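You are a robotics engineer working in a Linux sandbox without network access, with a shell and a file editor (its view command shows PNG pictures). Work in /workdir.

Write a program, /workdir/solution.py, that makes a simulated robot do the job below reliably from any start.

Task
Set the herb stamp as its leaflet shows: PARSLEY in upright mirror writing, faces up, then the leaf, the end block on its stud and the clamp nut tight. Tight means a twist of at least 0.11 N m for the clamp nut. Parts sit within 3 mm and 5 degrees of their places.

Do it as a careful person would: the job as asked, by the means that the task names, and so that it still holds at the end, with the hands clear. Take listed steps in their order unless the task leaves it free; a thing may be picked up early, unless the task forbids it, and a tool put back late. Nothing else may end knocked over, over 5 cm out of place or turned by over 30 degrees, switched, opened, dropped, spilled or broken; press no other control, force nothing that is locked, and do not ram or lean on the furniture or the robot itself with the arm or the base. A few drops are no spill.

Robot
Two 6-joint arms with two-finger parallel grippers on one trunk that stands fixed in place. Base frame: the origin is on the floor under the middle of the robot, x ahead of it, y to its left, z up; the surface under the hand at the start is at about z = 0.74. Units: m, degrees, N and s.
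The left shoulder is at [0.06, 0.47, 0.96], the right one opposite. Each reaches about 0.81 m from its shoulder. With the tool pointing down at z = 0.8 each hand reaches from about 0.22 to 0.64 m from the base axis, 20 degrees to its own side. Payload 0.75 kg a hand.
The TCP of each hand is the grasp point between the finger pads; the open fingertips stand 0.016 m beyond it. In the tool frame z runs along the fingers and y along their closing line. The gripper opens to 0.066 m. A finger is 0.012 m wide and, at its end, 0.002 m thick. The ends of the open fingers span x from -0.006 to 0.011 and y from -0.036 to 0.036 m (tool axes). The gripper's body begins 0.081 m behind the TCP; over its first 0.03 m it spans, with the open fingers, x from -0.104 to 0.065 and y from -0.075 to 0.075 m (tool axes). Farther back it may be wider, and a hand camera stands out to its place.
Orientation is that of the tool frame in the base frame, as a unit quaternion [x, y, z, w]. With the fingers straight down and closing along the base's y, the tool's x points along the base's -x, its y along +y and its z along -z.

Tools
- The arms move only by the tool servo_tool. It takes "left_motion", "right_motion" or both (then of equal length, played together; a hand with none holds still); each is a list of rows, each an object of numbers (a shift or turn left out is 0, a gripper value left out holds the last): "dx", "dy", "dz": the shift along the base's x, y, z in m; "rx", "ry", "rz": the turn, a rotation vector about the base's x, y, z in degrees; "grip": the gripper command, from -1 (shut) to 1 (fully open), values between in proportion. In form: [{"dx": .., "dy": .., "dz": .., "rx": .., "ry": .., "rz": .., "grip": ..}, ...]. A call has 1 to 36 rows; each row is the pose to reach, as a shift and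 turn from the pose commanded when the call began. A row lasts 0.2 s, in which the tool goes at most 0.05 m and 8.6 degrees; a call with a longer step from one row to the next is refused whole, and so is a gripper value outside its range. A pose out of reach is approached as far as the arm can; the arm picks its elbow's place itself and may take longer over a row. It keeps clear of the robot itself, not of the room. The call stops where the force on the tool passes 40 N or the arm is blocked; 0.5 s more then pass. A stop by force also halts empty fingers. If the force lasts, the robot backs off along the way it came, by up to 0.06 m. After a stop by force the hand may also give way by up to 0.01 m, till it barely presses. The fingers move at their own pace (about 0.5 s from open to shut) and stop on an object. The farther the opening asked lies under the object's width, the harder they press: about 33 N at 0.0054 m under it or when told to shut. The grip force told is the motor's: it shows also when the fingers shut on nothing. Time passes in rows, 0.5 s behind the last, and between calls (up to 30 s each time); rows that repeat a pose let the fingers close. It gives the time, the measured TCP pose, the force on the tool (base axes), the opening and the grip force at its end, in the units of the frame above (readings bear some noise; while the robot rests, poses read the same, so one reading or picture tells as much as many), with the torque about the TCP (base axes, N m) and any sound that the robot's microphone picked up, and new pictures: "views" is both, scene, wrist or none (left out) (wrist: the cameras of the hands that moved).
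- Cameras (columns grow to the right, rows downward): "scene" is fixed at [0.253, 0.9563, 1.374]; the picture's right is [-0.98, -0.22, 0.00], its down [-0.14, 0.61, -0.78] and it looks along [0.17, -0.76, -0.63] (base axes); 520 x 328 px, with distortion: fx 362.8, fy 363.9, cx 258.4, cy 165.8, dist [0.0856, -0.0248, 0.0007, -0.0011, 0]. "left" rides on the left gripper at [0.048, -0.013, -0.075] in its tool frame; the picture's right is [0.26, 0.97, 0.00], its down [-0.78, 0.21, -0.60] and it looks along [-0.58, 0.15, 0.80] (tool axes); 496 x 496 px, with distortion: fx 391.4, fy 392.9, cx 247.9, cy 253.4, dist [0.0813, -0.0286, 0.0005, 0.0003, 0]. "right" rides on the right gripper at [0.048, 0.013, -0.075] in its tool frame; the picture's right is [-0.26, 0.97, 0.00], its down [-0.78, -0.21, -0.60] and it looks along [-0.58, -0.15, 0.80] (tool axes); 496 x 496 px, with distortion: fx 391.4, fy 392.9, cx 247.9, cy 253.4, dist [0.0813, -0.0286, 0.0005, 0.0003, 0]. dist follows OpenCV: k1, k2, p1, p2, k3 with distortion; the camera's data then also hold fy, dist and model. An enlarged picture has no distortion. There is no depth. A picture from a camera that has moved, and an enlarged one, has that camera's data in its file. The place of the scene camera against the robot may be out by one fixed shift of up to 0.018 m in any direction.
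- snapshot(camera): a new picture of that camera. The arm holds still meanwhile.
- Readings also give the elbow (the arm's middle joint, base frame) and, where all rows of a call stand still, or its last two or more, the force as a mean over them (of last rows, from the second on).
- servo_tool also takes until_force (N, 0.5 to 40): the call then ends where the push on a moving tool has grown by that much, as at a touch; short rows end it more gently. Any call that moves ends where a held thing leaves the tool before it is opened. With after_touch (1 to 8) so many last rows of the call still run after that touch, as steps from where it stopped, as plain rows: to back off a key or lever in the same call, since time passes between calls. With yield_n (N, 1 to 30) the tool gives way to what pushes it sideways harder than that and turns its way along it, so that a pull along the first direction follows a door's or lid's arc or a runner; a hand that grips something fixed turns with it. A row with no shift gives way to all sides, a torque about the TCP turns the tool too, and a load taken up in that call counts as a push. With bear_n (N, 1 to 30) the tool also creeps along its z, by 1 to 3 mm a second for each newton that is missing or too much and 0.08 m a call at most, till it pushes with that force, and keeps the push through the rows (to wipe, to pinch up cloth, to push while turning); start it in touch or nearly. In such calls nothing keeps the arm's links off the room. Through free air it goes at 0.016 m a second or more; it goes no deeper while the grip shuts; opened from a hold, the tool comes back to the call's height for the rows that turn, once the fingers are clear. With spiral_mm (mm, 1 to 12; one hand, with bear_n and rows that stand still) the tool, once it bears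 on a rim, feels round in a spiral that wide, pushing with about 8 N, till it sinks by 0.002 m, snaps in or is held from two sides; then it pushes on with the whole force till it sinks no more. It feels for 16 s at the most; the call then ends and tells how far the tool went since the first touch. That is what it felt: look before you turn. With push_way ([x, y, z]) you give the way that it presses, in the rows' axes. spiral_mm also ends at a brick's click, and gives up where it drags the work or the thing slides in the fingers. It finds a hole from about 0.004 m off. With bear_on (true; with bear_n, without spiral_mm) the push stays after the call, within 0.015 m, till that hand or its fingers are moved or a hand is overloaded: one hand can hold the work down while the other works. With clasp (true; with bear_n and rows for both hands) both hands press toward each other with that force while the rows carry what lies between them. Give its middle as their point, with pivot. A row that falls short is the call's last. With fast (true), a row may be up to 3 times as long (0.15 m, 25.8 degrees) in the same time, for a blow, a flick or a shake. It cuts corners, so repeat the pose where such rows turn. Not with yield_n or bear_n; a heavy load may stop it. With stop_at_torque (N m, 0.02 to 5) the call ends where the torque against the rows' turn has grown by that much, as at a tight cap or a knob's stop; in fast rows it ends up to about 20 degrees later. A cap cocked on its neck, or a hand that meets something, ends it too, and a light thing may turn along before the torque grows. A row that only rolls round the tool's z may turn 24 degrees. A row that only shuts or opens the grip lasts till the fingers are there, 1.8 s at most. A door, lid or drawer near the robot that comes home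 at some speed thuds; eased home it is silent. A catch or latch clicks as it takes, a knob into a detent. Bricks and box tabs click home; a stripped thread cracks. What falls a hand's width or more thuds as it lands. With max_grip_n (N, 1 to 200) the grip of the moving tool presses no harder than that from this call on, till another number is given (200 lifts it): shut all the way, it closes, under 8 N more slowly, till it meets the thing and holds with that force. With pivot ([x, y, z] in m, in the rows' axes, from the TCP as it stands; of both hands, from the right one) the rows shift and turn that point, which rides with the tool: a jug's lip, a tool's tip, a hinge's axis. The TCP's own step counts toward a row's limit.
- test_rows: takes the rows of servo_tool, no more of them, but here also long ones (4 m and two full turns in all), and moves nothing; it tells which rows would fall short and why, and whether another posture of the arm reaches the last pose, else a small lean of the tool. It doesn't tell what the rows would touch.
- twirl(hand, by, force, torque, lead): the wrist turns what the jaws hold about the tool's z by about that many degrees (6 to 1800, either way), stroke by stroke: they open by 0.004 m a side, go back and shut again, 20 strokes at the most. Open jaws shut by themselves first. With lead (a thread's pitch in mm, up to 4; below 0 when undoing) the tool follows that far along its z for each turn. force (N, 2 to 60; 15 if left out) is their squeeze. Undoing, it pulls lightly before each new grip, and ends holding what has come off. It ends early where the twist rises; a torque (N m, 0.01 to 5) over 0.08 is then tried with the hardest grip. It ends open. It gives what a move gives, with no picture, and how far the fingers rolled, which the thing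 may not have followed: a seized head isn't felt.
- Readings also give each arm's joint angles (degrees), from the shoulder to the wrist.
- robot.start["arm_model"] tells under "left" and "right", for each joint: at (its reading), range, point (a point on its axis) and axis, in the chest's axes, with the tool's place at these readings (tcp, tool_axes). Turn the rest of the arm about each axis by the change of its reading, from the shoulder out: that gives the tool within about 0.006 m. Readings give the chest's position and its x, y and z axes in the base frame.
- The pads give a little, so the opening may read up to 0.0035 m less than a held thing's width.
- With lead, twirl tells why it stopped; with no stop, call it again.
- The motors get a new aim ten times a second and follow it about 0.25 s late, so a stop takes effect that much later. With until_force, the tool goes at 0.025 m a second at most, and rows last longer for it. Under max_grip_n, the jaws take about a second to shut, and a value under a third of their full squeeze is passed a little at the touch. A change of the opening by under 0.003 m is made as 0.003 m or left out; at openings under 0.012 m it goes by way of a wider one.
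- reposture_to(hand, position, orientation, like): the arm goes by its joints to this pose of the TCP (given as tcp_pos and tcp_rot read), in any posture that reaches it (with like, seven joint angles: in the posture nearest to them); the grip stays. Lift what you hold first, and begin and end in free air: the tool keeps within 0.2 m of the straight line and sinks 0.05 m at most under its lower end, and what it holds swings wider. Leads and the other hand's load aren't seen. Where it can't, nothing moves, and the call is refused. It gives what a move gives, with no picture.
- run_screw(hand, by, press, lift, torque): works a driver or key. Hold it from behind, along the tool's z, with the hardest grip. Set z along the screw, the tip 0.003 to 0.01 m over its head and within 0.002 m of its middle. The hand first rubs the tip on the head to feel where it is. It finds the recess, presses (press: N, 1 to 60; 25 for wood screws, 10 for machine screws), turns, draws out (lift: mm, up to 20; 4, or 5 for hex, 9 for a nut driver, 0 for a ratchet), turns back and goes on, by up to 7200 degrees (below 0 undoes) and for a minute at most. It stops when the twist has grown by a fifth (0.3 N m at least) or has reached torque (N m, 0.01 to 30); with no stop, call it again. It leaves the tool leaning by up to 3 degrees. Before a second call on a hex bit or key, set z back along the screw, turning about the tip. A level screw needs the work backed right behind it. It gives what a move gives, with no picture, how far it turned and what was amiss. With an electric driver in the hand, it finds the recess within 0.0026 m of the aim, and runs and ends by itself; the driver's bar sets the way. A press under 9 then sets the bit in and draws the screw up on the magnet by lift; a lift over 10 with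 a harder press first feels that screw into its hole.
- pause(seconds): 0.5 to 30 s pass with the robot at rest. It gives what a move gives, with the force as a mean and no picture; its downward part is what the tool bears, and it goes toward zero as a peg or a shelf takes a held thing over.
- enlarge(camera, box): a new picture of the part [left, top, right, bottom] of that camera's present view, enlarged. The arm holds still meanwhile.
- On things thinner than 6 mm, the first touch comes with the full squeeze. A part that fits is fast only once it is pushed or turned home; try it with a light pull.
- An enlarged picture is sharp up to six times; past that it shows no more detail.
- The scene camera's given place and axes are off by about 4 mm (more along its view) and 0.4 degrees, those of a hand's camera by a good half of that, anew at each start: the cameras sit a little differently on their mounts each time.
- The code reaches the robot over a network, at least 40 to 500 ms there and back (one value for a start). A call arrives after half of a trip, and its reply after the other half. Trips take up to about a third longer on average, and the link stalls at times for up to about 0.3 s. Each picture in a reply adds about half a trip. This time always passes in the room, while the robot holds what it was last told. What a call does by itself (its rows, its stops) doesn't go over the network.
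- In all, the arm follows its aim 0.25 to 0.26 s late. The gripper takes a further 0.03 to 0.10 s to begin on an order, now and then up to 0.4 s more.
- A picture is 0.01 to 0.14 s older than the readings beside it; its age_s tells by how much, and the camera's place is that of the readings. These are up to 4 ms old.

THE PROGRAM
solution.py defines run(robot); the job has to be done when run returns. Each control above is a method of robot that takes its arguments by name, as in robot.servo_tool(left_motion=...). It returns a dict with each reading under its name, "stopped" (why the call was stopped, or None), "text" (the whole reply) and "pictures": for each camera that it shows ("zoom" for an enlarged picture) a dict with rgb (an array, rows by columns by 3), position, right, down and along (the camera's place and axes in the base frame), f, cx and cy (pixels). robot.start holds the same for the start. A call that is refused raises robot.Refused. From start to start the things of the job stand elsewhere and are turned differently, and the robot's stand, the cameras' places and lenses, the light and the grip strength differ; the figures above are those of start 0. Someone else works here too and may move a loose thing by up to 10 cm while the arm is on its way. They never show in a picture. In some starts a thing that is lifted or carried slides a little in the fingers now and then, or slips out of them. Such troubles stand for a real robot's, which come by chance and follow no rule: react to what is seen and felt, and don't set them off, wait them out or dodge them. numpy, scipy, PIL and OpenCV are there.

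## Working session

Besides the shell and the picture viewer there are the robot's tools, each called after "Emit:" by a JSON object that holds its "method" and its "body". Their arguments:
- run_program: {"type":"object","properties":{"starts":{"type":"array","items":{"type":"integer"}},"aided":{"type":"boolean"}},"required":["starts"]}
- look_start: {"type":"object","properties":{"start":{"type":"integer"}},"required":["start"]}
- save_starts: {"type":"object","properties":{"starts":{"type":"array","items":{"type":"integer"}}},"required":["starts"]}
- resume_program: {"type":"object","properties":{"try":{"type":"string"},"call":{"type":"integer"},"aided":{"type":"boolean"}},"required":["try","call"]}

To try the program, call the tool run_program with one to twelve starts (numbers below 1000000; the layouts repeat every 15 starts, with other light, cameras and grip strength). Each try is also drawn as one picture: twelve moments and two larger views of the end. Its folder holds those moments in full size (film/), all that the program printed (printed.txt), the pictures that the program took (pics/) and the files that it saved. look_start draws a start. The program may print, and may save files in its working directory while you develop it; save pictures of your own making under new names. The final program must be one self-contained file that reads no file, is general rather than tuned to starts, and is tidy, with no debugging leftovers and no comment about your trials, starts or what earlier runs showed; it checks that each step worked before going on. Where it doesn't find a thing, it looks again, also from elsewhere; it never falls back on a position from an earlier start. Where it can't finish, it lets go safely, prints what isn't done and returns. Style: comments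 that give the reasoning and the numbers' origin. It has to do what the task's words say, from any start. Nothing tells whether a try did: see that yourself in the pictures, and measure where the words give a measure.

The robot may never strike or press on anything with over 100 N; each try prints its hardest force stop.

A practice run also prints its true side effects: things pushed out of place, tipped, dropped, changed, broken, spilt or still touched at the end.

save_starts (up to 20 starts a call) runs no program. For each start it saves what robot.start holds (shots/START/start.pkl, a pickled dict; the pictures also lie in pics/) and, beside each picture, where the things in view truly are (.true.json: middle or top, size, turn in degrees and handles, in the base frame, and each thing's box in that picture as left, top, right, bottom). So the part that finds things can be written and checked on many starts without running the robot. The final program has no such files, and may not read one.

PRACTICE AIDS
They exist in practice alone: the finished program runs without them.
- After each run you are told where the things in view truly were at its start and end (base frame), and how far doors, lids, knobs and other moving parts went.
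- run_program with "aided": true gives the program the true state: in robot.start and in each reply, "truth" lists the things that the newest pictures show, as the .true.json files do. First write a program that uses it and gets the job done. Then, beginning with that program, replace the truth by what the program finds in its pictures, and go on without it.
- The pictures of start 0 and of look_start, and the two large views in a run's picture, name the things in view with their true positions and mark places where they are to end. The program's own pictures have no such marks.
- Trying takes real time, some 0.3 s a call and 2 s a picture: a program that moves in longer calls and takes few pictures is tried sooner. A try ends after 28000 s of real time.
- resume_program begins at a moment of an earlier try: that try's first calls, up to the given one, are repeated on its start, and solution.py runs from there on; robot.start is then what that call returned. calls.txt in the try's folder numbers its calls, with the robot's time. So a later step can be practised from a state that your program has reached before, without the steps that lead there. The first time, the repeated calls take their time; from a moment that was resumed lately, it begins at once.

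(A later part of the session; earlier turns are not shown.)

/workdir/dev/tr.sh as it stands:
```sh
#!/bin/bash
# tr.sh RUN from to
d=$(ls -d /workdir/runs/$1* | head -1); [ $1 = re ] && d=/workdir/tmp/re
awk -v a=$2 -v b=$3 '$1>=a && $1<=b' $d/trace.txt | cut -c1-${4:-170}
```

```bash
cd /workdir && bash dev/tr.sh 033_start150 244 346 150 | grep -v "track " | cut -c1-140 | head -130
```

```text
 244  found E [312.8 164.2 766.2|-89.8 -90.0 0.0] true [317 170 757] y87 t90
 244 ferry E
 244  take E grasp(left w22 lean-30 skew-9 along0 cost89)
 246    move l [317.7 211.6 822.2|y81.2 l30.0] off [ 0.8 -0.3  0.7] F [-0.2  0.4  0.2] w42.8
 247    seen E [313.4 173.6 760.6] y-24.2 true [317 170 757] y87 t90
 248    move l [314.4 179.0 769.0|y79.9 l30.0] off [ 0.9  1.3 -0.1] F [ 0.5 -0.4 -0.3] w42.8
 249    seen E [313.7 172.9 758.7] y-72.7 true [317 170 757] y87 t90
 250    move l [314.6 178.2 767.0|y80.1 l30.0] off [ 0.4  0.4 -0.5] F [-0.9 -0.1  0.5] w42.8
 251    grip 0 w37.8 f23 [315.8 179.2 766.5|y80.3 l29.8]
 251 PRINT Trouble: the fingers missed the E
 251 recover
 252   grip 51.80 w51.8 f0 [316.2 177.6 767.4|y80.4 l30.3]
 253   move l [320.7 205.0 814.9|y80.4 l30.3] off [-0.1 -0.6 -1.2] F [ 0.2 -1.2 -0.8] w51.8
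 253 ferry E
 253  take E grasp(left w22 lean-40 skew0 along0 cost296)
 254    move l [314.3 215.0 807.7|y89.1 l40.0] off [-0.1  0.6  0.3] F [0.  0.4 0.2] w39.7
 255    seen E [314.5 168.1 760.4] y88.4 true [318 167 757] y86 t90
 256    move l [315.6 174.8 767.2|y81.1 l40.0] off [4.  0.8 4.9] F [-1.9  3.3  9. ] w40.3
 257    seen E [315.  169.5 760.2] y-135.2 true [318 167 757] y168 t90
 258    move l [316.2 176.2 767.1|y80.5 l40.0] off [ 3.3 -0.9  5.3] F [-0.6  2.8  6.2] w40.0
 259    move l [314.7 176.7 765.6|y80.5 l40.0] off [ 4.8 -1.2  6.7] F [-0.5  3.   9.2] w39.7
 260    move l [314.7 177.0 765.6|y80.5 l40.0] off [ 4.8 -1.6  6.7] F [0.6 1.6 8.1] w40.0
 261    move l [314.7 177.4 765.6|y80.5 l40.0] off [ 5.  -2.1  6.7] F [0.2 4.3 9.9] w40.0
 262    move l [314.7 177.7 765.6|y80.5 l40.0] off [ 4.6 -2.3  6.7] F [-0.5  1.8  9.3] w39.7
 263    grip 0 w21.1 f23 [315.9 174.7 772.2|y80.5 l41.1]
 263  put_down left [360.0 244.0 740.0|0.0 0.0 -80.0]
 265    move l [362.1 231.9 819.9|y100.0 l50.0] off [-0.6  1.3 -0. ] F [-0.4  1.  -0.6] w21.1
 266    hold [-7.1 0.0 -22.5|0.6 -52.9 179.4] w21.1 at [359.4 245.4 799.7|0.1 -2.9 -80.2] true [365 240 814] y-80 t1
 267    move l [362.4 230.8 757.4|y100.0 l50.0] off [-0.3  0.4  2.4] F [-0.8  1.   4.1] w21.1
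 267   let_go left
 268     move l [362.1 231.2 759.8|y100.0 l50.2] off [ 0.1 -0.1  0. ] F [ 1.4 -1.8  0.9] w21.1
 269     grip 40.00 w39.7 f0 [364.2 232.6 760.0|y100.1 l50.2]
 270     move l [371.6 191.0 795.1|y100.1 l50.2] off [-0.6  0.6  0.2] F [-1.2  1.7  0.3] w40.0
 270  seek E
 270   PRINT Looking for the E
 270   look_over [359.8 244.4 754.7] 130 955.00
 273     move l [267.8 349.8 955.0|y-55.0 l20.0] off [-1.1 -0.5  0.9] F [ 0.1 -1.   1. ] w66.0
 274  found E [360.6 243.9 739.9|0.0 0.0 -79.6] true [365 239 755] y-81 t0
 274 set_part E grasp(left w22 lean0 skew0 along0 cost0)
 274  take E grasp(left w22 lean0 skew0 along0 cost0)
 275    move l [360.7 243.4 823.2|y-79.6 l0.0] off [-0.1 -2.5  1. ] F [0.5 0.2 0.1] w40.0
 276    seen E [360.2 244.7 756. ] y-80.0 true [365 239 755] y-81 t0
 277    move l [360.3 244.2 769.3|y-80.0 l0.0] off [ 1.2 -0.1  4. ] F [-0.9  1.9  6.9] w40.0
 278    seen E [360.5 244.7 755.4] y-79.6 true [365 239 755] y-81 t0
 279    move l [360.6 244.2 768.8|y-79.6 l0.0] off [1.1 0.1 4.6] F [-1.7  3.2  8.5] w40.3
 280    move l [360.0 244.1 767.3|y-79.6 l0.0] off [ 1.9 -0.1  6. ] F [-1.8  2.3 12.4] w40.3
 281    move l [359.3 244.2 767.3|y-79.6 l0.0] off [ 2.5 -0.1  6. ] F [-1.1  3.3 12.7] w40.3
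 282    move l [359.1 244.2 767.3|y-79.6 l0.0] off [ 2.8 -0.2  6.1] F [-0.2  3.3 13.1] w40.3
 283    move l [359.1 244.3 767.3|y-79.6 l0.0] off [ 2.8 -0.3  6.2] F [-0.8  1.2 10. ] w40.0
 283 PRINT Trouble: something is in the hand's way
 283 recover
 284   grip 54.00 w53.9 f0 [364.2 244.1 773.8|y-79.3 l1.0]
 285   move l [363.3 244.3 828.8|y-79.3 l1.0] off [ 0.8 -0.1 -1.7] F [ 1.9 -1.6 -0.8] w54.2
 285 set_part E grasp(left w22 lean0 skew0 along0 cost100)
 285  take E grasp(left w22 lean0 skew0 along0 cost100)
 286    move l [360.6 244.2 823.8|y-79.6 l0.0] off [-1.5  2.1  0.5] F [-1.5  1.   0.1] w40.0
 287    seen E [360.  244.9 756.1] y-80.0 true [365 239 755] y-81 t0
 288    move l [360.1 244.4 769.5|y-80.0 l0.0] off [ 2.1 -1.4  3.7] F [-1.9  2.2 10.2] w40.6
 289    seen E [360.5 244.5 755.3] y-79.6 true [365 239 755] y-81 t0
 290    move l [360.6 244.1 768.6|y-79.6 l0.0] off [ 1.7 -0.8  4.5] F [-1.4  1.6 10.3] w40.6
 291    move l [359.7 244.5 767.1|y-79.6 l0.0] off [ 2.6 -1.3  6.2] F [-2.2  3.1 13.5] w40.6
 292    move l [359.1 244.9 767.1|y-79.6 l0.0] off [ 3.2 -1.7  6.2] F [-2.6  0.  12.7] w40.6
 293    move l [359.1 245.3 767.1|y-79.6 l0.0] off [ 3.3 -2.1  6.3] F [-1.1  1.  12.4] w40.6
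 294    move l [359.1 245.6 767.1|y-79.6 l0.0] off [ 3.3 -2.3  6.2] F [-1.6  1.2 10.7] w40.6
 294 PRINT Trouble: something is in the hand's way
 294 recover
 295   grip 54.60 w54.2 f0 [365.9 244.0 774.1|y-79.5 l1.4]
 296   move l [364.8 244.7 829.1|y-79.5 l1.4] off [-0.1  0.7 -1. ] F [ 0.1  0.5 -0.3] w54.6
 296 ferry E
 296  take E grasp(left w22 lean0 skew0 along0 cost0)
 298    move l [360.4 245.0 823.6|y100.4 l0.0] off [ 0.  -0.3  0.5] F [ 0.1  0.  -0.1] w39.7
 299    seen E [360.8 243.4 755.8] y-80.1 true [365 239 755] y-81 t0
 300    move l [360.7 243.9 769.1|y99.9 l0.0] off [-0.3 -1.8  4.4] F [-1.2  1.8  9.9] w40.0
 301    seen E [360.4 243.6 755.3] y-79.6 true [365 239 755] y-81 t0
 302    move l [360.3 244.1 768.6|y100.4 l0.0] off [ 0.3 -1.8  4.8] F [-1.7  3.6 11. ] w40.0
 303    move l [360.2 245.0 767.1|y100.4 l0.0] off [ 0.5 -2.6  6.3] F [-3.3  2.3 13.3] w40.0
 304    move l [360.0 245.6 767.1|y100.4 l0.0] off [ 0.8 -3.2  6.3] F [-4.9  1.3 14.5] w40.3
 305    move l [359.8 245.6 767.1|y100.4 l0.0] off [ 1.1 -3.2  6.2] F [-1.9  1.4 11.5] w40.0
 306    move l [359.5 245.6 767.1|y100.4 l0.0] off [ 1.2 -3.1  6.3] F [-2.3  0.   9.8] w40.0
 306 PRINT Trouble: something is in the hand's way
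 306 recover
 307   grip 54.00 w53.6 f0 [363.5 243.1 773.7|y100.6 l1.0]
 308   move l [362.7 243.7 828.7|y100.6 l1.0] off [ 0.3  0.2 -0.3] F [ 0.5 -0.5  0.1] w53.9
 308 ferry E
 308  take E grasp(left w17 lean0 skew0 along0 cost0)
 311    move l [359.9 243.5 823.6|y-169.6 l0.0] off [ 0.7 -2.7  0.7] F [ 0.  -0.5 -0.2] w35.0
 312    seen E [361.  244.1 755.5] y-79.5 true [365 239 755] y-81 t0
 313    move l [360.5 244.0 768.8|y-169.5 l0.0] off [0.9 1.8 1. ] F [ 0.4  0.8 -0.1] w35.0
 314    seen E [360.8 244.1 755.6] y-79.4 true [365 239 755] y-81 t0
 315    grip 0 w16.1 f23 [361.6 244.4 769.9|y-169.1 l0.2]
 315  put_down left [360.0 244.0 740.0|-0.0 -0.0 -70.0]
 316    move l [360.8 244.3 829.2|y-160.0 l0.0] off [ 0.1  1.4 -1.6] F [ 0.2 -1.2 -1.1] w16.1
 317    hold [0.7 -0.2 -28.8|-0.1 0.5 90.3] w16.1 at [359.5 245.4 798.8|-0.3 0.5 -69.5] true [364 240 813] y-71 t1
 318    move l [360.7 244.2 765.9|y-160.0 l0.0] off [ 0.8 -0.5  3.2] F [-2.7  1.4  6.4] w16.1
 318   let_go left
 319     move l [361.5 243.7 769.1|y-160.2 l0.2] off [-0.1 -0.   0.3] F [0.1 0.9 1.2] w16.1
 320     grip 35.00 w35.0 f0 [361.2 243.7 769.5|y-160.2 l0.2]
 321     move l [361.1 243.6 824.5|y-160.2 l0.2] off [-0.2  1.1 -1. ] F [ 0.6 -0.4 -1.3] w35.0
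 322    seen E [360.8 243.4 755.2] y-70.2 true [365 238 755] y-71 t0
 322 ferry E
 322  take E grasp(left w17 lean0 skew0 along0 cost0)
 323    move l [360.3 243.2 823.5|y-160.2 l0.0] off [ 0.3 -0.5 -0.2] F [ 1.2  0.2 -0.2] w35.0
 324    seen E [360.6 243.6 755.3] y-70.1 true [365 238 755] y-71 t0
 325    move l [360.2 243.5 768.7|y-160.1 l0.0] off [-0.4  0.5  0.6] F [-0.6  1.  -0.2] w35.0
 326    seen E [360.9 243.7 755.5] y-70.0 true [365 238 755] y-71 t0
 327    grip 0 w16.1 f22 [360.6 244.8 769.5|y-160.4 l0.4]
 327  put_down left [360.0 244.0 740.0|-0.0 0.0 -70.0]
 328    move l [360.2 244.1 828.9|y-160.0 l0.0] off [-0.2  1.  -2. ] F [ 0.8 -0.8 -1.5] w16.1
 329    hold [-0.8 -0.0 -28.4|-0.1 -0.0 90.1] w16.1 at [360.8 245.5 798.4|-0.0 0.3 -69.7] true [365 240 813] y-71 t0
 330    move l [359.3 243.7 765.5|y-160.0 l0.0] off [-0.3 -0.7  3.5] F [-2.4  1.7  7.1] w16.1
 330   let_go left
 331     move l [359.0 243.0 768.9|y-160.1 l0.2] off [-0.  -0.   0.2] F [ 0.2 -0.2 -0.5] w16.1
 332     grip 35.00 w35.0 f0 [359.6 243.9 769.1|y-160.0 l0.5]
 333     move l [359.2 243.7 824.1|y-160.0 l0.5] off [-0.3  0.7 -1.1] F [ 0.9 -0.5 -1.2] w35.0
 334    seen E [359.5 243.6 755.3] y-70.1 true [364 238 755] y-71 t0
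 334 ferry E
 334  take E grasp(left w17 lean0 skew0 along0 cost0)
 335    move l [359.0 243.4 823.6|y-160.1 l0.0] off [ 0.1 -1.2  0.3] F [ 0.8 -1.3 -0.5] w35.0
 336    seen E [359.5 243.5 755.2] y-69.9 true [364 238 755] y-71 t0
 337    move l [359.0 243.3 768.6|y-159.9 l0.0] off [-0.3  0.4  1.5] F [-0.6  0.6  0.9] w35.0
 338    seen E [359.6 243.4 755.4] y-69.9 true [364 238 755] y-71 t0
 339    grip 0 w16.1 f23 [359.0 243.5 770.2|y-160.0 l0.3]
 339  put_down left [360.0 244.0 740.0|-0.0 0.0 -70.0]
 340    move l [359.6 243.9 829.6|y-160.0 l0.0] off [-1.6  0.5 -0.2] F [ 1.6 -0.8 -0.7] w16.1
 341    hold [-0.5 -0.0 -29.3|-0.5 0.0 90.2] w16.1 at [357.3 245.5 800.2|-0.5 0.4 -69.7] true [362 240 814] y-71 t0
 342    move l [359.5 243.8 766.4|y-160.0 l0.0] off [-0.  -0.2  3.4] F [-0.9  1.2  5.7] w16.1
 342   let_go left
 343     move l [359.4 243.6 769.8|y-160.3 l0.3] off [-0.2  0.2  0.2] F [-0.6  0.2 -0.7] w16.1
 344     grip 35.00 w35.0 f0 [359.9 243.2 769.8|y-160.2 l0.5]
 345     move l [359.4 243.4 824.8|y-160.2 l0.5] off [ 0.7  0.7 -1.4] F [ 0.8 -0.8 -1.3] w35.0
```

```bash
cd /workdir && cat src/30_fit* src/45_find*
```

```text
# ---------------------------------------------------------------------------------------------
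# Fitting a shape's edges to a picture
# ---------------------------------------------------------------------------------------------

# An edge is the RIM of a thing against what lies behind it, a CREASE between two of its faces,
# the outline of a red GLYPH, the lip of a dark HOLE, the holder's STUD, or an END of the holder.
RIM, CREASE, GLYPH, HOLE, STUD, END = KINDS = range(6)
# For each kind, more than this share is found of edges that are there, and less of others.
BARS = (0.0, 0.0, 0.42, 0.42, 0.42, 0.33)
# Brightness and two colour differences; the latter count more, as shadows leave them alone.
CHANNELS = np.array([[0.33, 0.8, 0.0], [0.34, -0.8, 0.8], [0.33, 0.0, -0.8]], np.float32)


def edge_points(at, along, outward, kind):
    """Edges are held as rows of: place (3), direction (3), the way out of the thing (3), kind."""
    at = np.atleast_2d(at)
    columns = [np.broadcast_to(v, at.shape) for v in (at, along, outward)]
    return np.hstack(columns + [np.full((len(at), 1), kind)])


def line_edge(a, b, outward, kind, step):
    a, b = np.asarray(a, float), np.asarray(b, float)
    count = max(1, int(round(np.linalg.norm(b - a) / step)))
    share = (np.arange(count)[:, None] + 0.5) / count
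    return edge_points(a + (b - a) * share, unit(b - a), outward, kind)


def box_edges(low, high, eye, step, rounding=0.0, trim=1.0):
    """The edges of a box with rounded edges that the eye sees; trim spares the corners."""
    low, high = np.asarray(low, float), np.asarray(high, float)
    middle, half, axes, found = (low + high) / 2, (high - low) / 2, np.eye(3), []
    for k, si, sj in itertools.product(range(3), (-1, 1), (-1, 1)):
        i, j = (k + 1) % 3, (k + 2) % 3
        ni, nj = si * axes[i], sj * axes[j]
        core = middle + ni * (half[i] - rounding) + nj * (half[j] - rounding)
        facing = int((eye - core) @ ni > rounding) + int((eye - core) @ nj > rounding)
        if facing == 0:
            continue
        outward = unit(ni + nj)
        if facing == 1:
            graze = unit(np.cross(axes[k], eye - core))
            outward = graze * np.sign(graze @ outward)
        core, reach = core + rounding * outward, axes[k] * (half[k] - trim)
        found.append(line_edge(core - reach, core + reach, outward, (RIM, CREASE)[facing - 1], step))
    return np.vstack(found)


def circle_edge(centre, radius, kind, step):
    angle = np.linspace(0, 2 * np.pi, max(12, int(2 * np.pi * radius / step)), endpoint=False)
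    outward = np.stack([np.cos(angle), np.sin(angle), 0 * angle], 1)
    return edge_points(centre + radius * outward, np.cross(EZ, outward), outward, kind)


def cylinder_edges(x, radius, foot, top, bevel, eye, step):
    """The seen edges of an upright cylinder about (x, 0), looked at from above."""
    toward = (eye - (x, 0, 0)) * (1, 1, 0)
    lid, base = (circle_edge(np.array([x, 0, z]), radius, RIM, step) for z in (top, foot + bevel))
    lid[:, :3] -= bevel * lid[:, 6:9]
    near = lid[:, 6:9] @ toward > radius
    lid[near, 9] = CREASE
    # The foot often lies in shadow, so it counts no more than a crease.
    base[:, 9] = CREASE
    found = [lid, base[near]]
    if np.linalg.norm(toward) > 1.5 * radius:
        aside = np.degrees(np.arccos(radius / np.linalg.norm(toward)))
        for sign in (-1, 1):
            outward = turn(EZ * sign * aside) @ unit(toward)
            side = radius * outward + (x, 0, 0)
            found.append(line_edge(side + EZ * foot, side + EZ * top, outward, CREASE, step))
    return np.vstack(found)


def edges_in_picture(view, pose, edges):
    """Places in the room, places in the picture, and outward unit normals in the picture."""
    points = apply(pose, edges[:, :3])
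    uv = view.project(points)
    along = view.project(points + 0.1 * edges[:, 3:6] @ pose[:3, :3].T) - uv
    outward = view.project(points + 0.1 * edges[:, 6:9] @ pose[:3, :3].T) - uv
    normal = unit(along[:, ::-1] * (1, -1))
    normal *= np.where((normal * outward).sum(1) < 0, -1, 1)[:, None]
    return points, uv, normal


def seen_edges(view, shape, pose, step, screens=()):
    """The shape's edge points that neither the fingers nor the screens (shape, pose) hide."""
    edges = shape.edges(apply(inverse(pose), view.eye), step)
    points = apply(pose, edges[:, :3])
    seen = view.shows(points)
    # Little shows of the holder's end behind a block, and that is easily taken for the block's edge.
    margin = np.where(edges[:, 9:] == END, 2.5, 0.4)
    for other, other_pose in screens:
        back = inverse(other_pose)
        seen &= ~behind_box(apply(back, points), apply(back, view.eye), other.low - margin, other.high + margin)
    return edges[seen], float(seen.mean())


def find_steps(view, uv, normal, kind, reach):
    """Along each normal, the offset in pixels to the likeliest colour step, and its clearness."""
    offsets = np.arange(-np.ceil(reach) - 1.5, np.ceil(reach) + 1.51, 0.5)
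    spots = uv[:, None] + offsets[:, None] * normal[:, None]
    beside = normal[:, None, ::-1] * (1, -1)
    profile = sum(sample(view.rgb, spots + k * beside) for k in (-1.5, 0, 1.5)) / 3
    change = (profile[:, 4:] - profile[:, :-4]) / (profile.mean((1, 2))[:, None, None] + 20)
    offsets = offsets[2:-2]
    strength = np.linalg.norm(change @ CHANNELS, axis=2)
    strength[kind == GLYPH] = np.maximum(change[kind == GLYPH, :, 1], 0)
    strength[kind == HOLE] = np.maximum(change[kind == HOLE].mean(2), 0)
    strength *= sample(view.clear, spots[:, 2:-2]) > 0.5
    left, mid, right = strength[:, :-2], strength[:, 1:-1], strength[:, 2:]
    merit = (mid >= left) * (mid > right) * mid / (mid + 0.25)
    best = np.argmax(merit * np.exp(-0.7 * (offsets[1:-1] / reach) ** 2), axis=1)
    left, mid, right, merit = (v[np.arange(len(uv)), best] for v in (left, mid, right, merit))
    nudge = 0.25 * (left - right) / np.minimum(left - 2 * mid + right, -1e-6)
    return offsets[1:-1][best] + np.clip(nudge, -0.3, 0.3), ramp(mid, 0.02, 0.15) * (merit > 0)


class Fit:
    """A shape's pose in one picture. support is the share of its seen edges that were found.
    evidence tells for each kind of edge whether it is there (above 0), absent or out of sight (0)."""

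    def __init__(self, shape, pose, support=0.0, seen=0.0, evidence=(0,) * len(KINDS)):
        self.shape, self.pose, self.support, self.seen = shape, pose, support, seen
        self.evidence = evidence

    @property
    def borne_out(self):
        """A block's outline doesn't tell its glyph, nor do the holder's sides a shift along them."""
        return self.support > 0.55 and self.seen > 0.06 and min(self.evidence[GLYPH], self.evidence[END]) > -0.02


def fit_shape(view, shape, pose, slack, prior=None, reach=5.0, screens=()):
    """Moves the pose till the shape's edges lie on the picture's.

    slack is how far the pose may stray from the prior, as standard deviations along and about
    the base axes (6 numbers), or as a whole covariance matrix."""
    prior = pose if prior is None else prior
    slack = np.asarray(slack, float)
    stiffness = np.linalg.inv(slack if slack.ndim == 2 else np.diag(slack ** 2))
    step = max(shape.step, 3.0 / view.scale_at(pose[:3, 3]))
    for reach in (reach, reach, 0.6 * reach + 0.8, 0.3 * reach + 1.4, 2.0, 2.0):
        edges, seen = seen_edges(view, shape, pose, step, screens)
        if len(edges) < 12:
            return Fit(shape, pose)
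        points, uv, normal = edges_in_picture(view, pose, edges)
        offset, clearness = find_steps(view, uv, normal, edges[:, 9], reach)
        # How each point's offset changes as the shape shifts and turns about its own origin.
        push = np.stack([((view.project(points + 0.1 * e) - uv) * normal).sum(1) * 10
                         for e in (EX, EY, EZ)], 1)
        slope = np.hstack([push, np.radians(np.cross(points - pose[:3, 3], push))])
        stray = np.r_[pose[:3, 3] - prior[:3, 3], rotvec_of(pose[:3, :3] @ prior[:3, :3].T)]
        # Neighbouring points share their errors, so each counts as if it were a pixel uncertain.
        worth = np.where(edges[:, 9] == CREASE, shape.crease_trust, 1.0)
        move = np.zeros(6)
        for width in (reach, 0.6 * reach, 0.4 * reach):
            weight = worth * clearness / (1 + ((offset - slope @ move) / width) ** 2) ** 2
            move = np.linalg.solve(slope.T @ (slope * weight[:, None]) + stiffness,
                                   slope.T @ (weight * offset) - stiffness @ stray)
        pose = frame(turn(move[3:]) @ pose[:3, :3], pose[:3, 3] + move[:3])
    hit = clearness * np.exp(-0.5 * ((offset - slope @ move) / 0.9) ** 2)
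    evidence = [(hit - BARS[k])[edges[:, 9] == k].sum() / ((edges[:, 9] == k).sum() + 2) for k in KINDS]
    return Fit(shape, pose, np.average(hit, weights=worth), seen, evidence)


# ---------------------------------------------------------------------------------------------
# Finding things in pictures
# ---------------------------------------------------------------------------------------------

class Grid:
    """A level raster over the table: columns run along x, rows along y."""

    def __init__(self, low, high, scale):
        self.low, self.scale = np.array(low[:2], float), scale
        self.xy = np.dstack(np.meshgrid(*(np.arange(a, b + 1e-6, 1 / scale)
                                          for a, b in zip(low[:2], high[:2]))))

    def points(self, z):
        return np.dstack([self.xy, np.full(self.xy.shape[:2], z)])

    def cells(self, points):
        return (np.asarray(points)[..., :2] - self.low) * self.scale

    def lay(self, view, image, z):
        """The view's image, laid on the level z."""
        shrink = view.scale_at(self.points(z).mean((0, 1))) / self.scale
        return sample(blur(image, 0.4 * shrink) if shrink > 1.5 else image, view.project(self.points(z)))


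def around(point, radius, scale):
    return Grid(np.asarray(point[:2]) - radius, np.asarray(point[:2]) + radius, scale)


def paint(image, cells, value):
    cv2.fillConvexPoly(image, cv2.convexHull(np.round(cells).astype(np.int32)), float(value))


def correlation(a, b):
    a, b = a - a.mean(), b - b.mean()
    return float(a @ b / (np.linalg.norm(a) * np.linalg.norm(b) + 1e-6))


def face_likeness(view, block, pose):
    """How well the red in the picture matches the block's glyph, from -1 to 1."""
    spots = Grid((-8, -10.5), (8, 10.5), 3.0).points(block.body)
    red = block.behind_face(spots.reshape(-1, 3), apply(inverse(pose), view.eye))
    red = np.maximum(red.reshape(spots.shape[:2]), block.raised(spots[..., :2]))
    red = blur(red, 3.0 * max(1.0 / view.scale_at(pose[:3, 3]), 0.2))
    shown = view.shows(apply(pose, spots))
    if shown.mean() < 0.6:
        return 0.0
    return correlation(red[shown], sample(view.map("r-g"), view.project(apply(pose, spots)))[shown])


class FaceReader:
    """Tells which glyph a red patch is, by trying each in every turn."""
    scale, radius, play = 1.5, 14, 2

    def __init__(self):
        self.tries = list(itertools.product(BLOCKS.values(), range(0, 360, 10)))
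        spots = around((0, 0), self.radius, self.scale).xy
        turned = [spots @ turn(EZ * yaw)[:2, :2] for _, yaw in self.tries]
        self.glyphs = np.array([blur(block.raised(xy), 0.8) for (block, _), xy in zip(self.tries, turned)])
        self.tops = np.array([(np.abs(xy) < (8.5, 11.5)).all(2).ravel() for xy in turned], np.float32)

    def guesses(self, view, point):
        """The likeliest blocks and poses, for a glyph whose flanks' middle is about at point."""
        grid = around(point, self.radius + self.play, self.scale)
        windows = np.lib.stride_tricks.sliding_window_view(
            grid.lay(view, view.map("r-g"), point[2]), self.glyphs.shape[1:])
        flat = windows.reshape(-1, self.tops.shape[1])
        # Seen aslant, the red flanks widen the strokes.
        slant = (view.eye - point)[1::-1] / (view.eye[2] - point[2]) * Block.relief / 2 * self.scale
        glyphs = np.max([np.roll(self.glyphs, np.round(k * slant).astype(int), (1, 2))
                         for k in (-1, 0, 1)], 0).reshape(len(self.tries), -1)
        area = self.tops.sum(1, keepdims=True)
        glyphs = unit(self.tops * (glyphs - (glyphs * self.tops).sum(1, keepdims=True) / area))
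        spread = self.tops @ flat.T ** 2 - (self.tops @ flat.T) ** 2 / area
        scores = glyphs @ flat.T / np.sqrt(np.maximum(spread, 0) + 0.1)
        taken = []
        for k in np.argsort(-scores.max(1)):
            block, yaw = self.tries[k]
            if scores[k].max() < max(0.5, scores.max() - 0.12) or len(taken) == 3:
                return
            if not any(block is b and abs(wrap(yaw - y)) < 45 for b, y in taken):
                taken.append((block, yaw))
                row, column = np.unravel_index(scores[k].argmax(), windows.shape[:2])
                x, y = point[:2] + np.array([column, row]) / self.scale - self.play
                yield block, frame(turn(EZ * yaw), (x, y, point[2] - Block.body - Block.relief / 2))

    def standing_blocks(self, view):
        """Fits of the blocks that stand face up in the view."""
        found = []
        for pixels in blobs(view.map("red") * view.clear > 0.35):
            point = view.on_level(pixels.mean(0), TABLE + 30)
            size = np.ptp(view.on_level(pixels, TABLE + 30), axis=0)[:2]
            if not 9 < size.max() < 34 or view.eye[2] - point[2] < 0.5 * np.linalg.norm(view.eye - point):
                continue
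            # The middle of a glyph's convex hull is close to the middle of its block.
            hull = cv2.moments(cv2.convexHull(pixels.astype(np.float32)))
            if hull["m00"] < 20:
                continue
            point = view.on_level(np.array([hull["m10"], hull["m01"]]) / hull["m00"], TABLE + 30)
            fits = []
            for block, pose in self.guesses(view, point):
                patch = view.patch(point - 12 * EZ, 34, np.clip(1.5 * view.scale_at(point), 2, 4))
                fits.append(fit_shape(patch, block, pose, (10, 10, 8, 3, 3, 10), reach=4.0))
                fits[-1].merit = face_likeness(view, block, fits[-1].pose)
            found += sorted(fits, key=lambda fit: -fit.merit)[:1]
        return found


def edge_field(rgb):
    """The picture's edges, as cosine and sine of twice their direction, at most 1 strong."""
    colour = np.log(blur(rgb, 0.8) + 20) @ CHANNELS
    dx, dy = (cv2.Sobel(colour, -1, *d) / 4 for d in ((1, 0), (0, 1)))
    field = np.dstack([(dx * dx - dy * dy).sum(2), (2 * dx * dy).sum(2)])
    return field / ((dx * dx + dy * dy).sum(2, keepdims=True) + 0.07 ** 2)


def shown_on(view, grid, z):
    """Where the view shows the level z, and steeply enough to be of use."""
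    way = unit(view.eye - grid.points(z))
    return cv2.erode(grid.lay(view, view.clear, z), disc(2)) * ramp(way[..., 2], 0.45, 0.6)


def search(view, shape, rest, near, radius, count, taken=()):
    """The poses (rest, turned and shifted) near a point where the view best shows the top face."""
    edges = shape.edges(apply(inverse(rest), 1e4 * EZ), 0.5)
    points, outward = apply(rest, edges[:, :3]), edges[:, 6:9] @ rest[:3, :3].T
    z = np.median(points[:, 2])
    level = (np.abs(points[:, 2] - z) < 1) & (edges[:, 9] != HOLE)
    points, outward = points[level] * (1, 1, 0), outward[level]
    reach = np.linalg.norm(points, axis=1).max()
    rough = around(near, radius + reach + 8, 0.2)
    shown = rough.xy[shown_on(view, rough, z) > 0.3]
    if len(shown) < 20:
        return []
    grid = Grid(shown.min(0) - 15, shown.max(0) + 15, 0.7 if reach < 50 else 0.4)
    # The top has its outline's edges, is of the right stuff, and is plain within.
    field = edge_field(grid.lay(view, view.rgb, z))
    fill = 0.4 * (grid.lay(view, view.map(shape.stuff), z) - 1) - 0.4 * np.linalg.norm(field, axis=2)
    maps = cv2.split(np.dstack([field, fill + 0.15]) * shown_on(view, grid, z)[..., None])
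    half, scores = int(reach * grid.scale) + 2, []
    yaws = np.arange(0, shape.symmetry, np.degrees(2.5 / grid.scale / reach))
    for yaw in yaws:
        cells = np.round((points @ turn(EZ * yaw).T)[:, :2] * grid.scale).astype(np.int32) + half
        angle = 2 * (np.arctan2(outward[:, 1], outward[:, 0]) + np.radians(yaw))
        cosine, sine, inside = np.zeros((3, 2 * half + 1, 2 * half + 1), np.float32)
        np.add.at(cosine, (cells[:, 1], cells[:, 0]), np.cos(angle) / len(cells))
        np.add.at(sine, (cells[:, 1], cells[:, 0]), np.sin(angle) / len(cells))
        paint(inside, cells, 1)
        inside = cv2.erode(inside, disc(2))
        scores.append(sum(cv2.filter2D(image, -1, kernel, borderType=cv2.BORDER_CONSTANT)
                          for image, kernel in zip(maps, (cosine, sine, inside / inside.sum()))))
    best, turns, found = np.max(scores, 0), np.argmax(scores, 0), []
    best[np.linalg.norm(grid.xy - near[:2], axis=2) > radius] = 0
    for point in taken:
        best[np.linalg.norm(grid.xy - point[:2], axis=2) < 18] = 0
    while len(found) < count and best.max() > 0.2:
        cell = np.unravel_index(best.argmax(), best.shape)
        found.append(frame(turn(EZ * yaws[turns[cell]]), (*grid.xy[cell], 0)) @ rest)
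        best[np.linalg.norm(grid.xy - grid.xy[cell], axis=2) < 6] = 0
    return found


def resting(shape, up, level=TABLE):
    """The shape's pose over the origin when its direction up points upward."""
    R = turn(swing(up, EZ) if up[2] > -0.5 else 180 * EX)
    box = corners(shape.low, shape.high) @ R.T
    return frame(R, (*-box.mean(0)[:2], level - box[:, 2].min()))


def middle_of(shape, pose):
    return apply(pose, (shape.low + shape.high) / 2)


def close_up(view, shape, pose, margin=15):
    """The part of the view round the shape, enlarged so that its edges are a few pixels wide."""
    middle = middle_of(shape, pose)
    if shape is HOLDER:
        return view
    return view.patch(middle, np.linalg.norm(shape.high - shape.low) / 2 + margin,
                      np.clip(1.5 * view.scale_at(middle), 1.5, 4.5))


def track(view, shape, pose, slack, radius, screens=()):
    """The best fit of a shape that may have shifted by up to radius from that pose."""
    patch, middle = close_up(view, shape, pose, radius + 8), middle_of(shape, pose)
    edges, _ = seen_edges(patch, shape, pose, 1.5 * shape.step, screens)
    starts = [pose]
    if len(edges) >= 12:
        points, _, normal = edges_in_picture(patch, pose, edges)
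        twice = np.c_[normal[:, 0] ** 2 - normal[:, 1] ** 2, 2 * normal.prod(1)]
        field = blur(edge_field(patch.rgb) * patch.clear[..., None], 1.5)
        across = turn(swing(view.pose[:3, 2], middle - view.eye)) @ view.pose[:3, :2]
        shifts = around((0, 0), radius, 1.6).xy.reshape(-1, 2) @ across.T
        scores = (sample(field, patch.project(points + shifts[:, None])) * twice).sum((1, 2))
        for _ in range(3):
            best = shifts[scores.argmax()]
            scores[np.linalg.norm(shifts - best, axis=1) < 2.5] = -np.inf
            starts.append(shift(*best) @ pose)
    fits = [fit_shape(patch, shape, start, slack, pose, screens=screens) for start in starts]
    return max(fits, key=lambda fit: (fit.borne_out, fit.support * min(fit.seen, 0.5 + 0.2 * fit.seen)))
```

```bash
cd /workdir && cat src/10_geo* src/20_view* | cut -c1-150; cut -c1-150 src/40_shapes*; bash dev/tr.sh 033_start152 381 402 150 | grep -v "track \|sits"
```

```text
import itertools

import cv2
import numpy as np
from scipy.spatial.transform import Rotation


class Trouble(Exception):
    """A step went wrong in a way that another look and another try may mend."""


class Defeat(Exception):
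    """The job can't be finished."""


# ---------------------------------------------------------------------------------------------
# Geometry. Lengths are in millimetres and angles in degrees; poses are 4 x 4 matrices.
# ---------------------------------------------------------------------------------------------

EX, EY, EZ = np.eye(3)
TABLE = 740.0


def unit(v):
    return v / np.maximum(np.linalg.norm(v, axis=-1, keepdims=True), 1e-12)


def turn(rotvec):
    return cv2.Rodrigues(np.radians(np.asarray(rotvec, float)))[0]


def rotvec_of(R):
    return Rotation.from_matrix(R).as_rotvec(degrees=True)


def frame(R=None, p=(0, 0, 0)):
    T = np.eye(4)
    if R is not None:
        T[:3, :3] = R
    T[:3, 3] = p
    return T


def shift(x=0.0, y=0.0, z=0.0):
    return frame(None, (x, y, z))


def inverse(T):
    return frame(T[:3, :3].T, -T[:3, :3].T @ T[:3, 3])


def apply(T, points):
    return np.asarray(points, float) @ T[:3, :3].T + T[:3, 3]


def wrap(angle):
    return (angle + 180.0) % 360.0 - 180.0


def heading(v):
    return np.degrees(np.arctan2(v[1], v[0]))


def angle_between(a, b):
    return np.degrees(np.arccos(np.clip(unit(a) @ unit(b), -1, 1)))


def swing(a, b):
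    """The least rotation that takes direction a to direction b, as a rotation vector."""
    return unit(np.cross(a, b)) * angle_between(a, b)


def flat_distance(a, b):
    return float(np.hypot(a[0] - b[0], a[1] - b[1]))


def corners(low, high):
    return np.array(list(itertools.product(*zip(low, high))), float)


def behind_box(points, eye, low, high):
    """Which points the box hides from the eye (all in the box's own axes)."""
    way = eye - points
    way = np.where(np.abs(way) < 1e-9, 1e-9, way)
    a, b = (np.asarray(low) - points) / way, (np.asarray(high) - points) / way
    enter, leave = np.minimum(a, b).max(1), np.maximum(a, b).min(1)
    return leave > np.maximum(enter, 0)


# ---------------------------------------------------------------------------------------------
# Pictures
# ---------------------------------------------------------------------------------------------

def blur(image, sigma):
    return cv2.GaussianBlur(image, (0, 0), sigma)


def disc(radius):
    return cv2.getStructuringElement(cv2.MORPH_ELLIPSE, (2 * int(radius) + 1,) * 2)


def ramp(x, zero, one):
    return np.clip((x - zero) / (one - zero), 0, 1).astype(np.float32)


def sample(image, uv):
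    """The image's values at the places uv, of any shape (..., 2); zero outside it."""
    flat = np.asarray(uv, np.float32).reshape(-1, 2)
    count = len(flat)
    grid = np.resize(flat, (count // 1024 + 1, 1024, 2))
    values = cv2.remap(image, grid, None, cv2.INTER_LINEAR).reshape(-1, *image.shape[2:])
    return values[:count].reshape(np.shape(uv)[:-1] + image.shape[2:])


def blobs(mask):
    """Each connected patch of the mask, as an array of its pixels (column, row)."""
    count, labels, stats, _ = cv2.connectedComponentsWithStats(mask.astype(np.uint8))
    for k in range(1, count):
        x, y, w, h = stats[k, :4]
        yield np.argwhere(labels[y:y + h, x:x + w] == k)[:, ::-1] + (x, y)


class View:
    """A white-balanced pinhole picture, its camera's pose, and where it shows the room."""

    def __init__(self, rgb, f, centre, pose, clear):
        self.rgb, self.f, self.centre, self.pose, self.clear = rgb, f, np.array(centre), pose, clear
        self.eye = pose[:3, 3]
        self.maps, self.blocks = {}, None

    def project(self, points):
        local = (np.asarray(points) - self.eye) @ self.pose[:3, :3]
        return self.f * local[..., :2] / np.maximum(local[..., 2:], 1.0) + self.centre

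    def ray(self, uv):
        uv = (np.asarray(uv, float) - self.centre) / self.f
        return unit(np.concatenate([uv, np.ones_like(uv[..., :1])], -1) @ self.pose[:3, :3].T)

    def on_level(self, uv, z):
        """Where the rays through uv meet the height z."""
        way = self.ray(uv)
        return self.eye + way * (z - self.eye[2]) / np.minimum(way[..., 2:], -0.05)

    def scale_at(self, point):
        """Pixels per millimetre."""
        return self.f / np.linalg.norm(point - self.eye)

    def shows(self, points):
        return sample(self.clear, self.project(points)) > 0.99

    def patch(self, point, radius, scale):
        """The view turned toward the point and cut to that radius, at so many pixels per mm."""
        axes = turn(swing(self.pose[:3, 2], point - self.eye)) @ self.pose[:3, :3]
        half = int(radius * scale)
        patch = View(None, scale * np.linalg.norm(point - self.eye), (half, half),
                     frame(axes, self.eye), None)
        lens = [np.array([[v.f, 0, v.centre[0]], [0, v.f, v.centre[1]], [0, 0, 1]])
                for v in (self, patch)]
        warp = lens[0] @ self.pose[:3, :3].T @ axes @ np.linalg.inv(lens[1])
        shrink = self.scale_at(point) / scale
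        source = blur(self.rgb, 0.4 * shrink) if shrink > 1.5 else self.rgb
        size, flags = (2 * half + 1,) * 2, cv2.INTER_LINEAR | cv2.WARP_INVERSE_MAP
        patch.rgb = cv2.warpPerspective(source, warp, size, flags=flags,
                                        borderMode=cv2.BORDER_REPLICATE)
        patch.clear = cv2.warpPerspective(self.clear, warp, size, flags=flags)
        return patch

    def map(self, stuff):
        """How much each pixel looks like "red", "wood", "brass" or "steel", from 0 to 1."""
        if not self.maps:
            r, g, b = np.log(blur(self.rgb, 0.7) + 10).transpose(2, 0, 1)
            self.maps = {"r-g": r - g, "g-b": g - b, "light": (r + g + b) / 3}
        if stuff not in self.maps:
            self.maps[stuff] = STUFFS[stuff](self.maps["r-g"], self.maps["g-b"], self.maps["light"])
        return self.maps[stuff]


def bleached(light):
    """Wood and brass that face a lamp lose their colour as they near white."""
    return np.maximum(light - 5.3, 0)


# Of the logarithms of red over green, green over blue, and brightness.
STUFFS = {
    "red": lambda rg, gb, light: ramp(rg - 0.7 * np.maximum(gb, 0), 0.15, 0.5),
    "wood": lambda rg, gb, light: ramp(rg + gb + 1.7 * bleached(light), 0.12, 0.4),
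    "brass": lambda rg, gb, light: ramp(gb + 2.5 * bleached(light), 0.15, 0.6),
    "steel": lambda rg, gb, light: ramp(np.abs(rg) + np.abs(gb), 0.25, 0.1) * ramp(light, 5.4, 5.0),
}


# ---------------------------------------------------------------------------------------------
# The shapes, measured in enlarged pictures. Each has its origin in the middle of its underside
# and the axes that it has in the finished stamp: x from the stud toward the P, y the letters' up.
# ---------------------------------------------------------------------------------------------

# Outlines of the raised faces as seen from above, in tenths of a millimetre; "|" begins a hole.
# T, F, V and B belong on the letter board and are here so that they aren't taken for others.
GLYPHS = {
    "P": "-51,71 -62,58 -68,39 -67,15 -59,-3 -46,-15 -24,-25 33,-25 33,-83 68,-83 68,83 -16,83 "
         "-39,78 | -31,40 -24,50 -9,55 33,55 33,3 -9,2 -16,4 -26,11 -31,18 -33,31",
    "A": "-18,84 -72,-84 -41,-84 -28,-40 28,-40 41,-84 72,-84 18,84 | 0,52 20,-14 -20,-14",
    "R": "71,83 -23,83 -45,75 -57,64 -62,53 -65,42 -65,29 -62,15 -56,4 -46,-7 -31,-13 -72,-83 "
         "-35,-83 1,-20 38,-20 38,-83 71,-83 | -29,44 -19,53 -9,55 38,55 38,8 -14,9 -22,12 -30,23",
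    "S": "-41,78 -57,64 -63,55 -65,41 -33,37 -29,47 -23,53 -8,58 7,58 18,55 26,49 29,42 28,34 "
         "25,28 16,22 -40,8 -54,1 -63,-9 -70,-23 -69,-45 -65,-58 -54,-70 -41,-77 -20,-83 17,-83 "
         "31,-80 49,-72 58,-65 65,-55 70,-39 37,-33 32,-45 25,-52 12,-57 -11,-57 -20,-56 -30,-51 "
         "-35,-45 -37,-37 -35,-28 -23,-17 31,-5 45,2 55,11 61,23 63,44 58,60 49,70 38,77 20,83 "
         "-15,84",
    "L": "62,83 26,83 26,-55 -62,-55 -62,-83 62,-83",
    "E": "-62,83 -62,55 32,55 32,14 -55,14 -55,-13 32,-13 32,-56 -68,-56 -68,-83 68,-83 68,83",
    "Y": "-72,83 -17,-14 -17,-83 17,-83 17,-14 72,83 37,83 0,13 -37,83",
    "leaf": "0,98 -22,82 -39,62 -51,37 -55,10 -51,-14 -43,-34 -29,-54 -8,-72 -8,-96 8,-96 8,-72 "
            "29,-54 43,-34 51,-14 55,10 51,37 39,62 22,82",
    "T": "-71,83 -71,55 -18,55 -18,-83 18,-83 18,55 71,55 71,83",
    "F": "-61,83 -61,55 26,55 26,5 -59,5 -59,-22 26,-22 26,-83 61,-83 61,83",
    "V": "-72,83 -16,-83 16,-83 72,83 38,83 0,-46 -38,83",
    "B": "71,83 -21,82 -41,77 -56,66 -62,50 -62,28 -52,12 -36,5 -54,-2 -67,-14 -72,-27 -71,-49 "
         "-66,-61 -58,-69 -46,-77 -19,-83 71,-83 | -36,-25 -27,-14 -12,-10 37,-11 37,-56 -18,-56 "
         "-30,-50 -36,-42 | -27,45 -18,53 -8,56 37,56 37,17 -13,17 -21,21 -27,29",
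}


class Block:
    """A wooden block with a raised red face. With no name it is the bare block."""
    stuff, symmetry, step, crease_trust = "wood", 180, 1.0, 0.3
    body, relief, rounding = 27.25, 2.5, 0.6
    low, high = np.array([-8.5, -11.0, 0.0]), np.array([8.5, 11.0, 29.75])

    def __init__(self, name=None):
        self.name = name
        self.face = np.zeros((240, 240), np.float32)
        if name is None:
            return
        rings = [np.array([p.split(",") for p in ring.split()], int)
                 for ring in GLYPHS[name].split("|")]
        cv2.fillPoly(self.face, [ring + 120 for ring in rings], 1.0)
        self.sides = []
        for number, ring in enumerate(rings):
            sign = np.sign(cv2.contourArea(ring.astype(np.float32), True)) * (-1 if number else 1)
            ring = np.c_[ring / 10, np.zeros(len(ring))]
            self.sides += [(a, b, sign * np.cross(unit(b - a), EZ))
                           for a, b in zip(ring, np.roll(ring, -1, 0))]
        self.outlines = {}

    def raised(self, xy):
        return sample(self.face, xy * 10 + 120)

    def behind_face(self, points, eye):
        way = (eye - points) / np.maximum(eye[2] - points[:, 2:], 1.0)
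        rise = self.body + self.relief * np.linspace(0.2, 1, 5)[:, None, None] - points[:, 2:]
        return (self.raised((points + way * rise)[..., :2]) > 0.5).any(0)

    def edges(self, eye, step):
        box = box_edges(self.low, (*self.high[:2], self.body), eye, step, self.rounding, 1.5)
        if self.name is None or eye[2] < self.body + self.relief:
            return box
        key = round(step, 1)
        if key not in self.outlines:
            self.outlines[key] = np.vstack([line_edge(*side, GLYPH, key) for side in self.sides])
        # Red meets wood at the top of a flank that faces away, and at the foot of one that shows.
        outline = self.outlines[key].copy()
        shows = ((eye - outline[:, :3]) * outline[:, 6:9]).sum(1) > 0
        outline[:, 2] = np.where(shows, self.body, self.body + self.relief)
        way = (eye - outline[:, :3]) / (eye[2] - outline[:, 2:3])
        beyond = outline[:, :3] + 0.5 * outline[:, 6:9] + way * (self.body - outline[:, 2:3])
        outline = outline[~self.behind_face(beyond, eye)]
        return np.vstack([box[~self.behind_face(box[:, :3], eye)], outline])


class EndBlock:
    name, stuff, symmetry, step, crease_trust = "end block", "steel", 180, 1.5, 0.5
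    rounding, hole_x, hole = 0.8, -12.0, 4.75
    low, high = np.array([-26.0, -11.0, 0.0]), np.array([26.0, 11.0, 16.0])

    def edges(self, eye, step):
        found = [box_edges(self.low, self.high, eye, step, self.rounding, 1.5)]
        for z, seen in ((0, eye[2] < -20), (self.high[2], eye[2] > self.high[2] + 20)):
            if seen:
                found.append(circle_edge(np.array([self.hole_x, 0, z]), self.hole, HOLE, step / 2))
        return np.vstack(found)


class Nut:
    stuff, symmetry, step, crease_trust = "brass", 1, 1.2, 0.5

    def __init__(self, name, radius, height, hole):
        self.name, self.radius, self.height, self.hole, self.bevel = name, radius, height, hole, 0.4
        self.low, self.high = np.array([-radius, -radius, 0]), np.array([radius, radius, height])

    def edges(self, eye, step):
        return np.vstack([cylinder_edges(0, self.radius, 0, self.height, self.bevel, eye, step),
                          circle_edge(EZ * self.height, self.hole, RIM, step)])


class Holder:
    name, stuff, symmetry, step, crease_trust = "holder", "brass", 180, 2.0, 0.7
    half_length, half_width, rim, floor = 103.0, 19.0, 16.0, 8.0
    channel_x0, channel_x1, channel_half = -97.3, 93.0, 11.4
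    stud_x, stud_radius, stud_top = -83.0, 4.0, 35.0
    low, high = np.array([-103.0, -19.0, 0.0]), np.array([103.0, 19.0, 16.0])

    def edges(self, eye, step):
        size = np.array([self.half_length, self.half_width, self.rim])
        outer = box_edges(size * (-1, -1, 0), size, eye, step, trim=4.0)
        found = [outer[np.abs(outer[:, 5]) < 0.5]]
        ring = np.array([[self.channel_x0, -self.channel_half, 0], [self.channel_x1, -self.channel_half, 0],
                         [self.channel_x1, self.channel_half, 0], [self.channel_x0, self.channel_half, 0]])
        for a, b in zip(ring, np.roll(ring, -1, 0)):
            inward = np.cross(EZ, unit(b - a))
            # Only a wall that faces the eye makes edges: rim and floor have the same sheen.
            if (eye - a) @ inward > 0.04 * np.linalg.norm(eye - (a + b) / 2):
                found += [line_edge(a + EZ * z, b + EZ * z, inward, CREASE, step)
                          for z in (self.rim, self.floor)]
        found = np.vstack(found)
        found[np.abs(found[:, 4]) > 0.5, 9] = END
        reach = np.array([self.stud_radius, self.stud_radius, 0])
        foot = np.array([self.stud_x, 0, self.floor])
        found = found[~behind_box(found[:, :3], eye, foot - reach, foot + reach + EZ * (self.stud_top - self.floor))]
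        stud = cylinder_edges(self.stud_x, self.stud_radius, self.floor, self.stud_top - 1, 0.5, eye, step / 2)
        stud[:, 9] = STUD
        return np.vstack([found, stud[stud[:, 2] > self.floor + 1]])


BLOCKS = {name: Block(name) for name in GLYPHS}
BARE_BLOCK, END_BLOCK, HOLDER = Block(), EndBlock(), Holder()
# The clay extruder's thumb nuts look alike but are larger.
NUT, THUMB_NUT = Nut("clamp nut", 13.0, 12.0, 5.2), Nut("thumb nut", 14.0, 15.0, 5.0)
 381     hold [-0.2 -0.1 -16.9|0.2 0.1 0.0] w25.0 at [465.1 -111.1 776.8|0.3 -0.3 170.8] true [ 465 -112  784] y51 t1
 381     seen holder [381.  -96.4 747.4] y170.7 true [381 -97 758] y171 t0
 382     move r [462.7 -109.8 794.3|y170.7 l0.2] off [-0.6  0.9 -0.8] F [ 2.7  2.1 -1.6] w25.0
 383     move r [463.1 -110.3 794.7|y170.7 l0.2] off [ 0.4 -0.6 -1.2] F [ 2.   3.5 -1.2] w25.0
 384     move r [462.7 -109.8 795.1|y170.7 l0.2] off [-0.6 -1.3 -0.4] F [-0.9 -2.2 -1.3] w25.0
 385     move r [463.0 -109.2 794.9|y170.7 l0.2] off [-0.4 -1.3 -0.7] F [-1.5 -0.8 -1.5] w25.0
 386    move r [462.7 -109.8 786.8|y170.7 l0.2] off [-0.3 -0.1  1.4] F [0.1 0.  8. ] w25.0
 386    rel [-82.7 0.2 31.9|0.1 -0.0 0.1]
 386  tighten
 388    roll 162.00 at 161.8 twist 0.02 F [-3.7 -2.3  5.5] w25.0
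 389    grip 38.00 w38.0 f0 [460.6 -110.7 781.1|y-122.6 l0.6]
 391    STOP stopped in row 5 (right hand): the held thing left the tool; the commanded pose is now the measured one
 391    roll -162.00 at -27.2 twist -0.01 F [-0.3 -0.8 -0.2] w38.4
 391   grip_nut
 392     seen clamp nut [ 461.3 -111.4  776.3] y0.0 true [ 462 -112  777] y131 t0
 393     move r [461.7 -110.4 784.9|y66.3 l0.0] off [ 3.2  4.7 13.7] F [0.6 0.9 0.2] w38.4
 394     move r [460.2 -111.9 783.4|y66.3 l0.0] off [ 3.4  2.5 11.1] F [-0.8 -0.4 -1. ] w38.4
 394 PRINT Trouble: something is in the hand's way
 394 recover
 395   grip 52.40 w52.4 f0 [463.6 -109.5 794.7|y66.2 l1.2]
 396   move r [462.8 -110.3 849.7|y66.2 l1.2] off [ 4.9  5.1 12.8] F [ 1.   2.1 -0.1] w52.4
 396 inspect
 397   renewed right [467.4 -105.6 862.5|y66.5 l2.8] 1015.90
 399   move r [435.3 -105.2 844.4|y170.7 l0.0] off [ 0.2 -1.2  0.7] F [-1.7 -1.5 -1.2] w66.0
 400   seen holder [ 380.  -117.9  747.7] y-175.4 true [ 380 -119  758] y-175 t0
 400 tighten_again
 401   move r [461.3 -111.4 831.3|y-175.4 l0.0] off [-0.1  0.6  0. ] F [ 1.7  1.8 -0.5] w38.0
 402   seen clamp nut [ 461.8 -110.7  775.8] y0.0 true [ 462 -112  777] y131 t0
```

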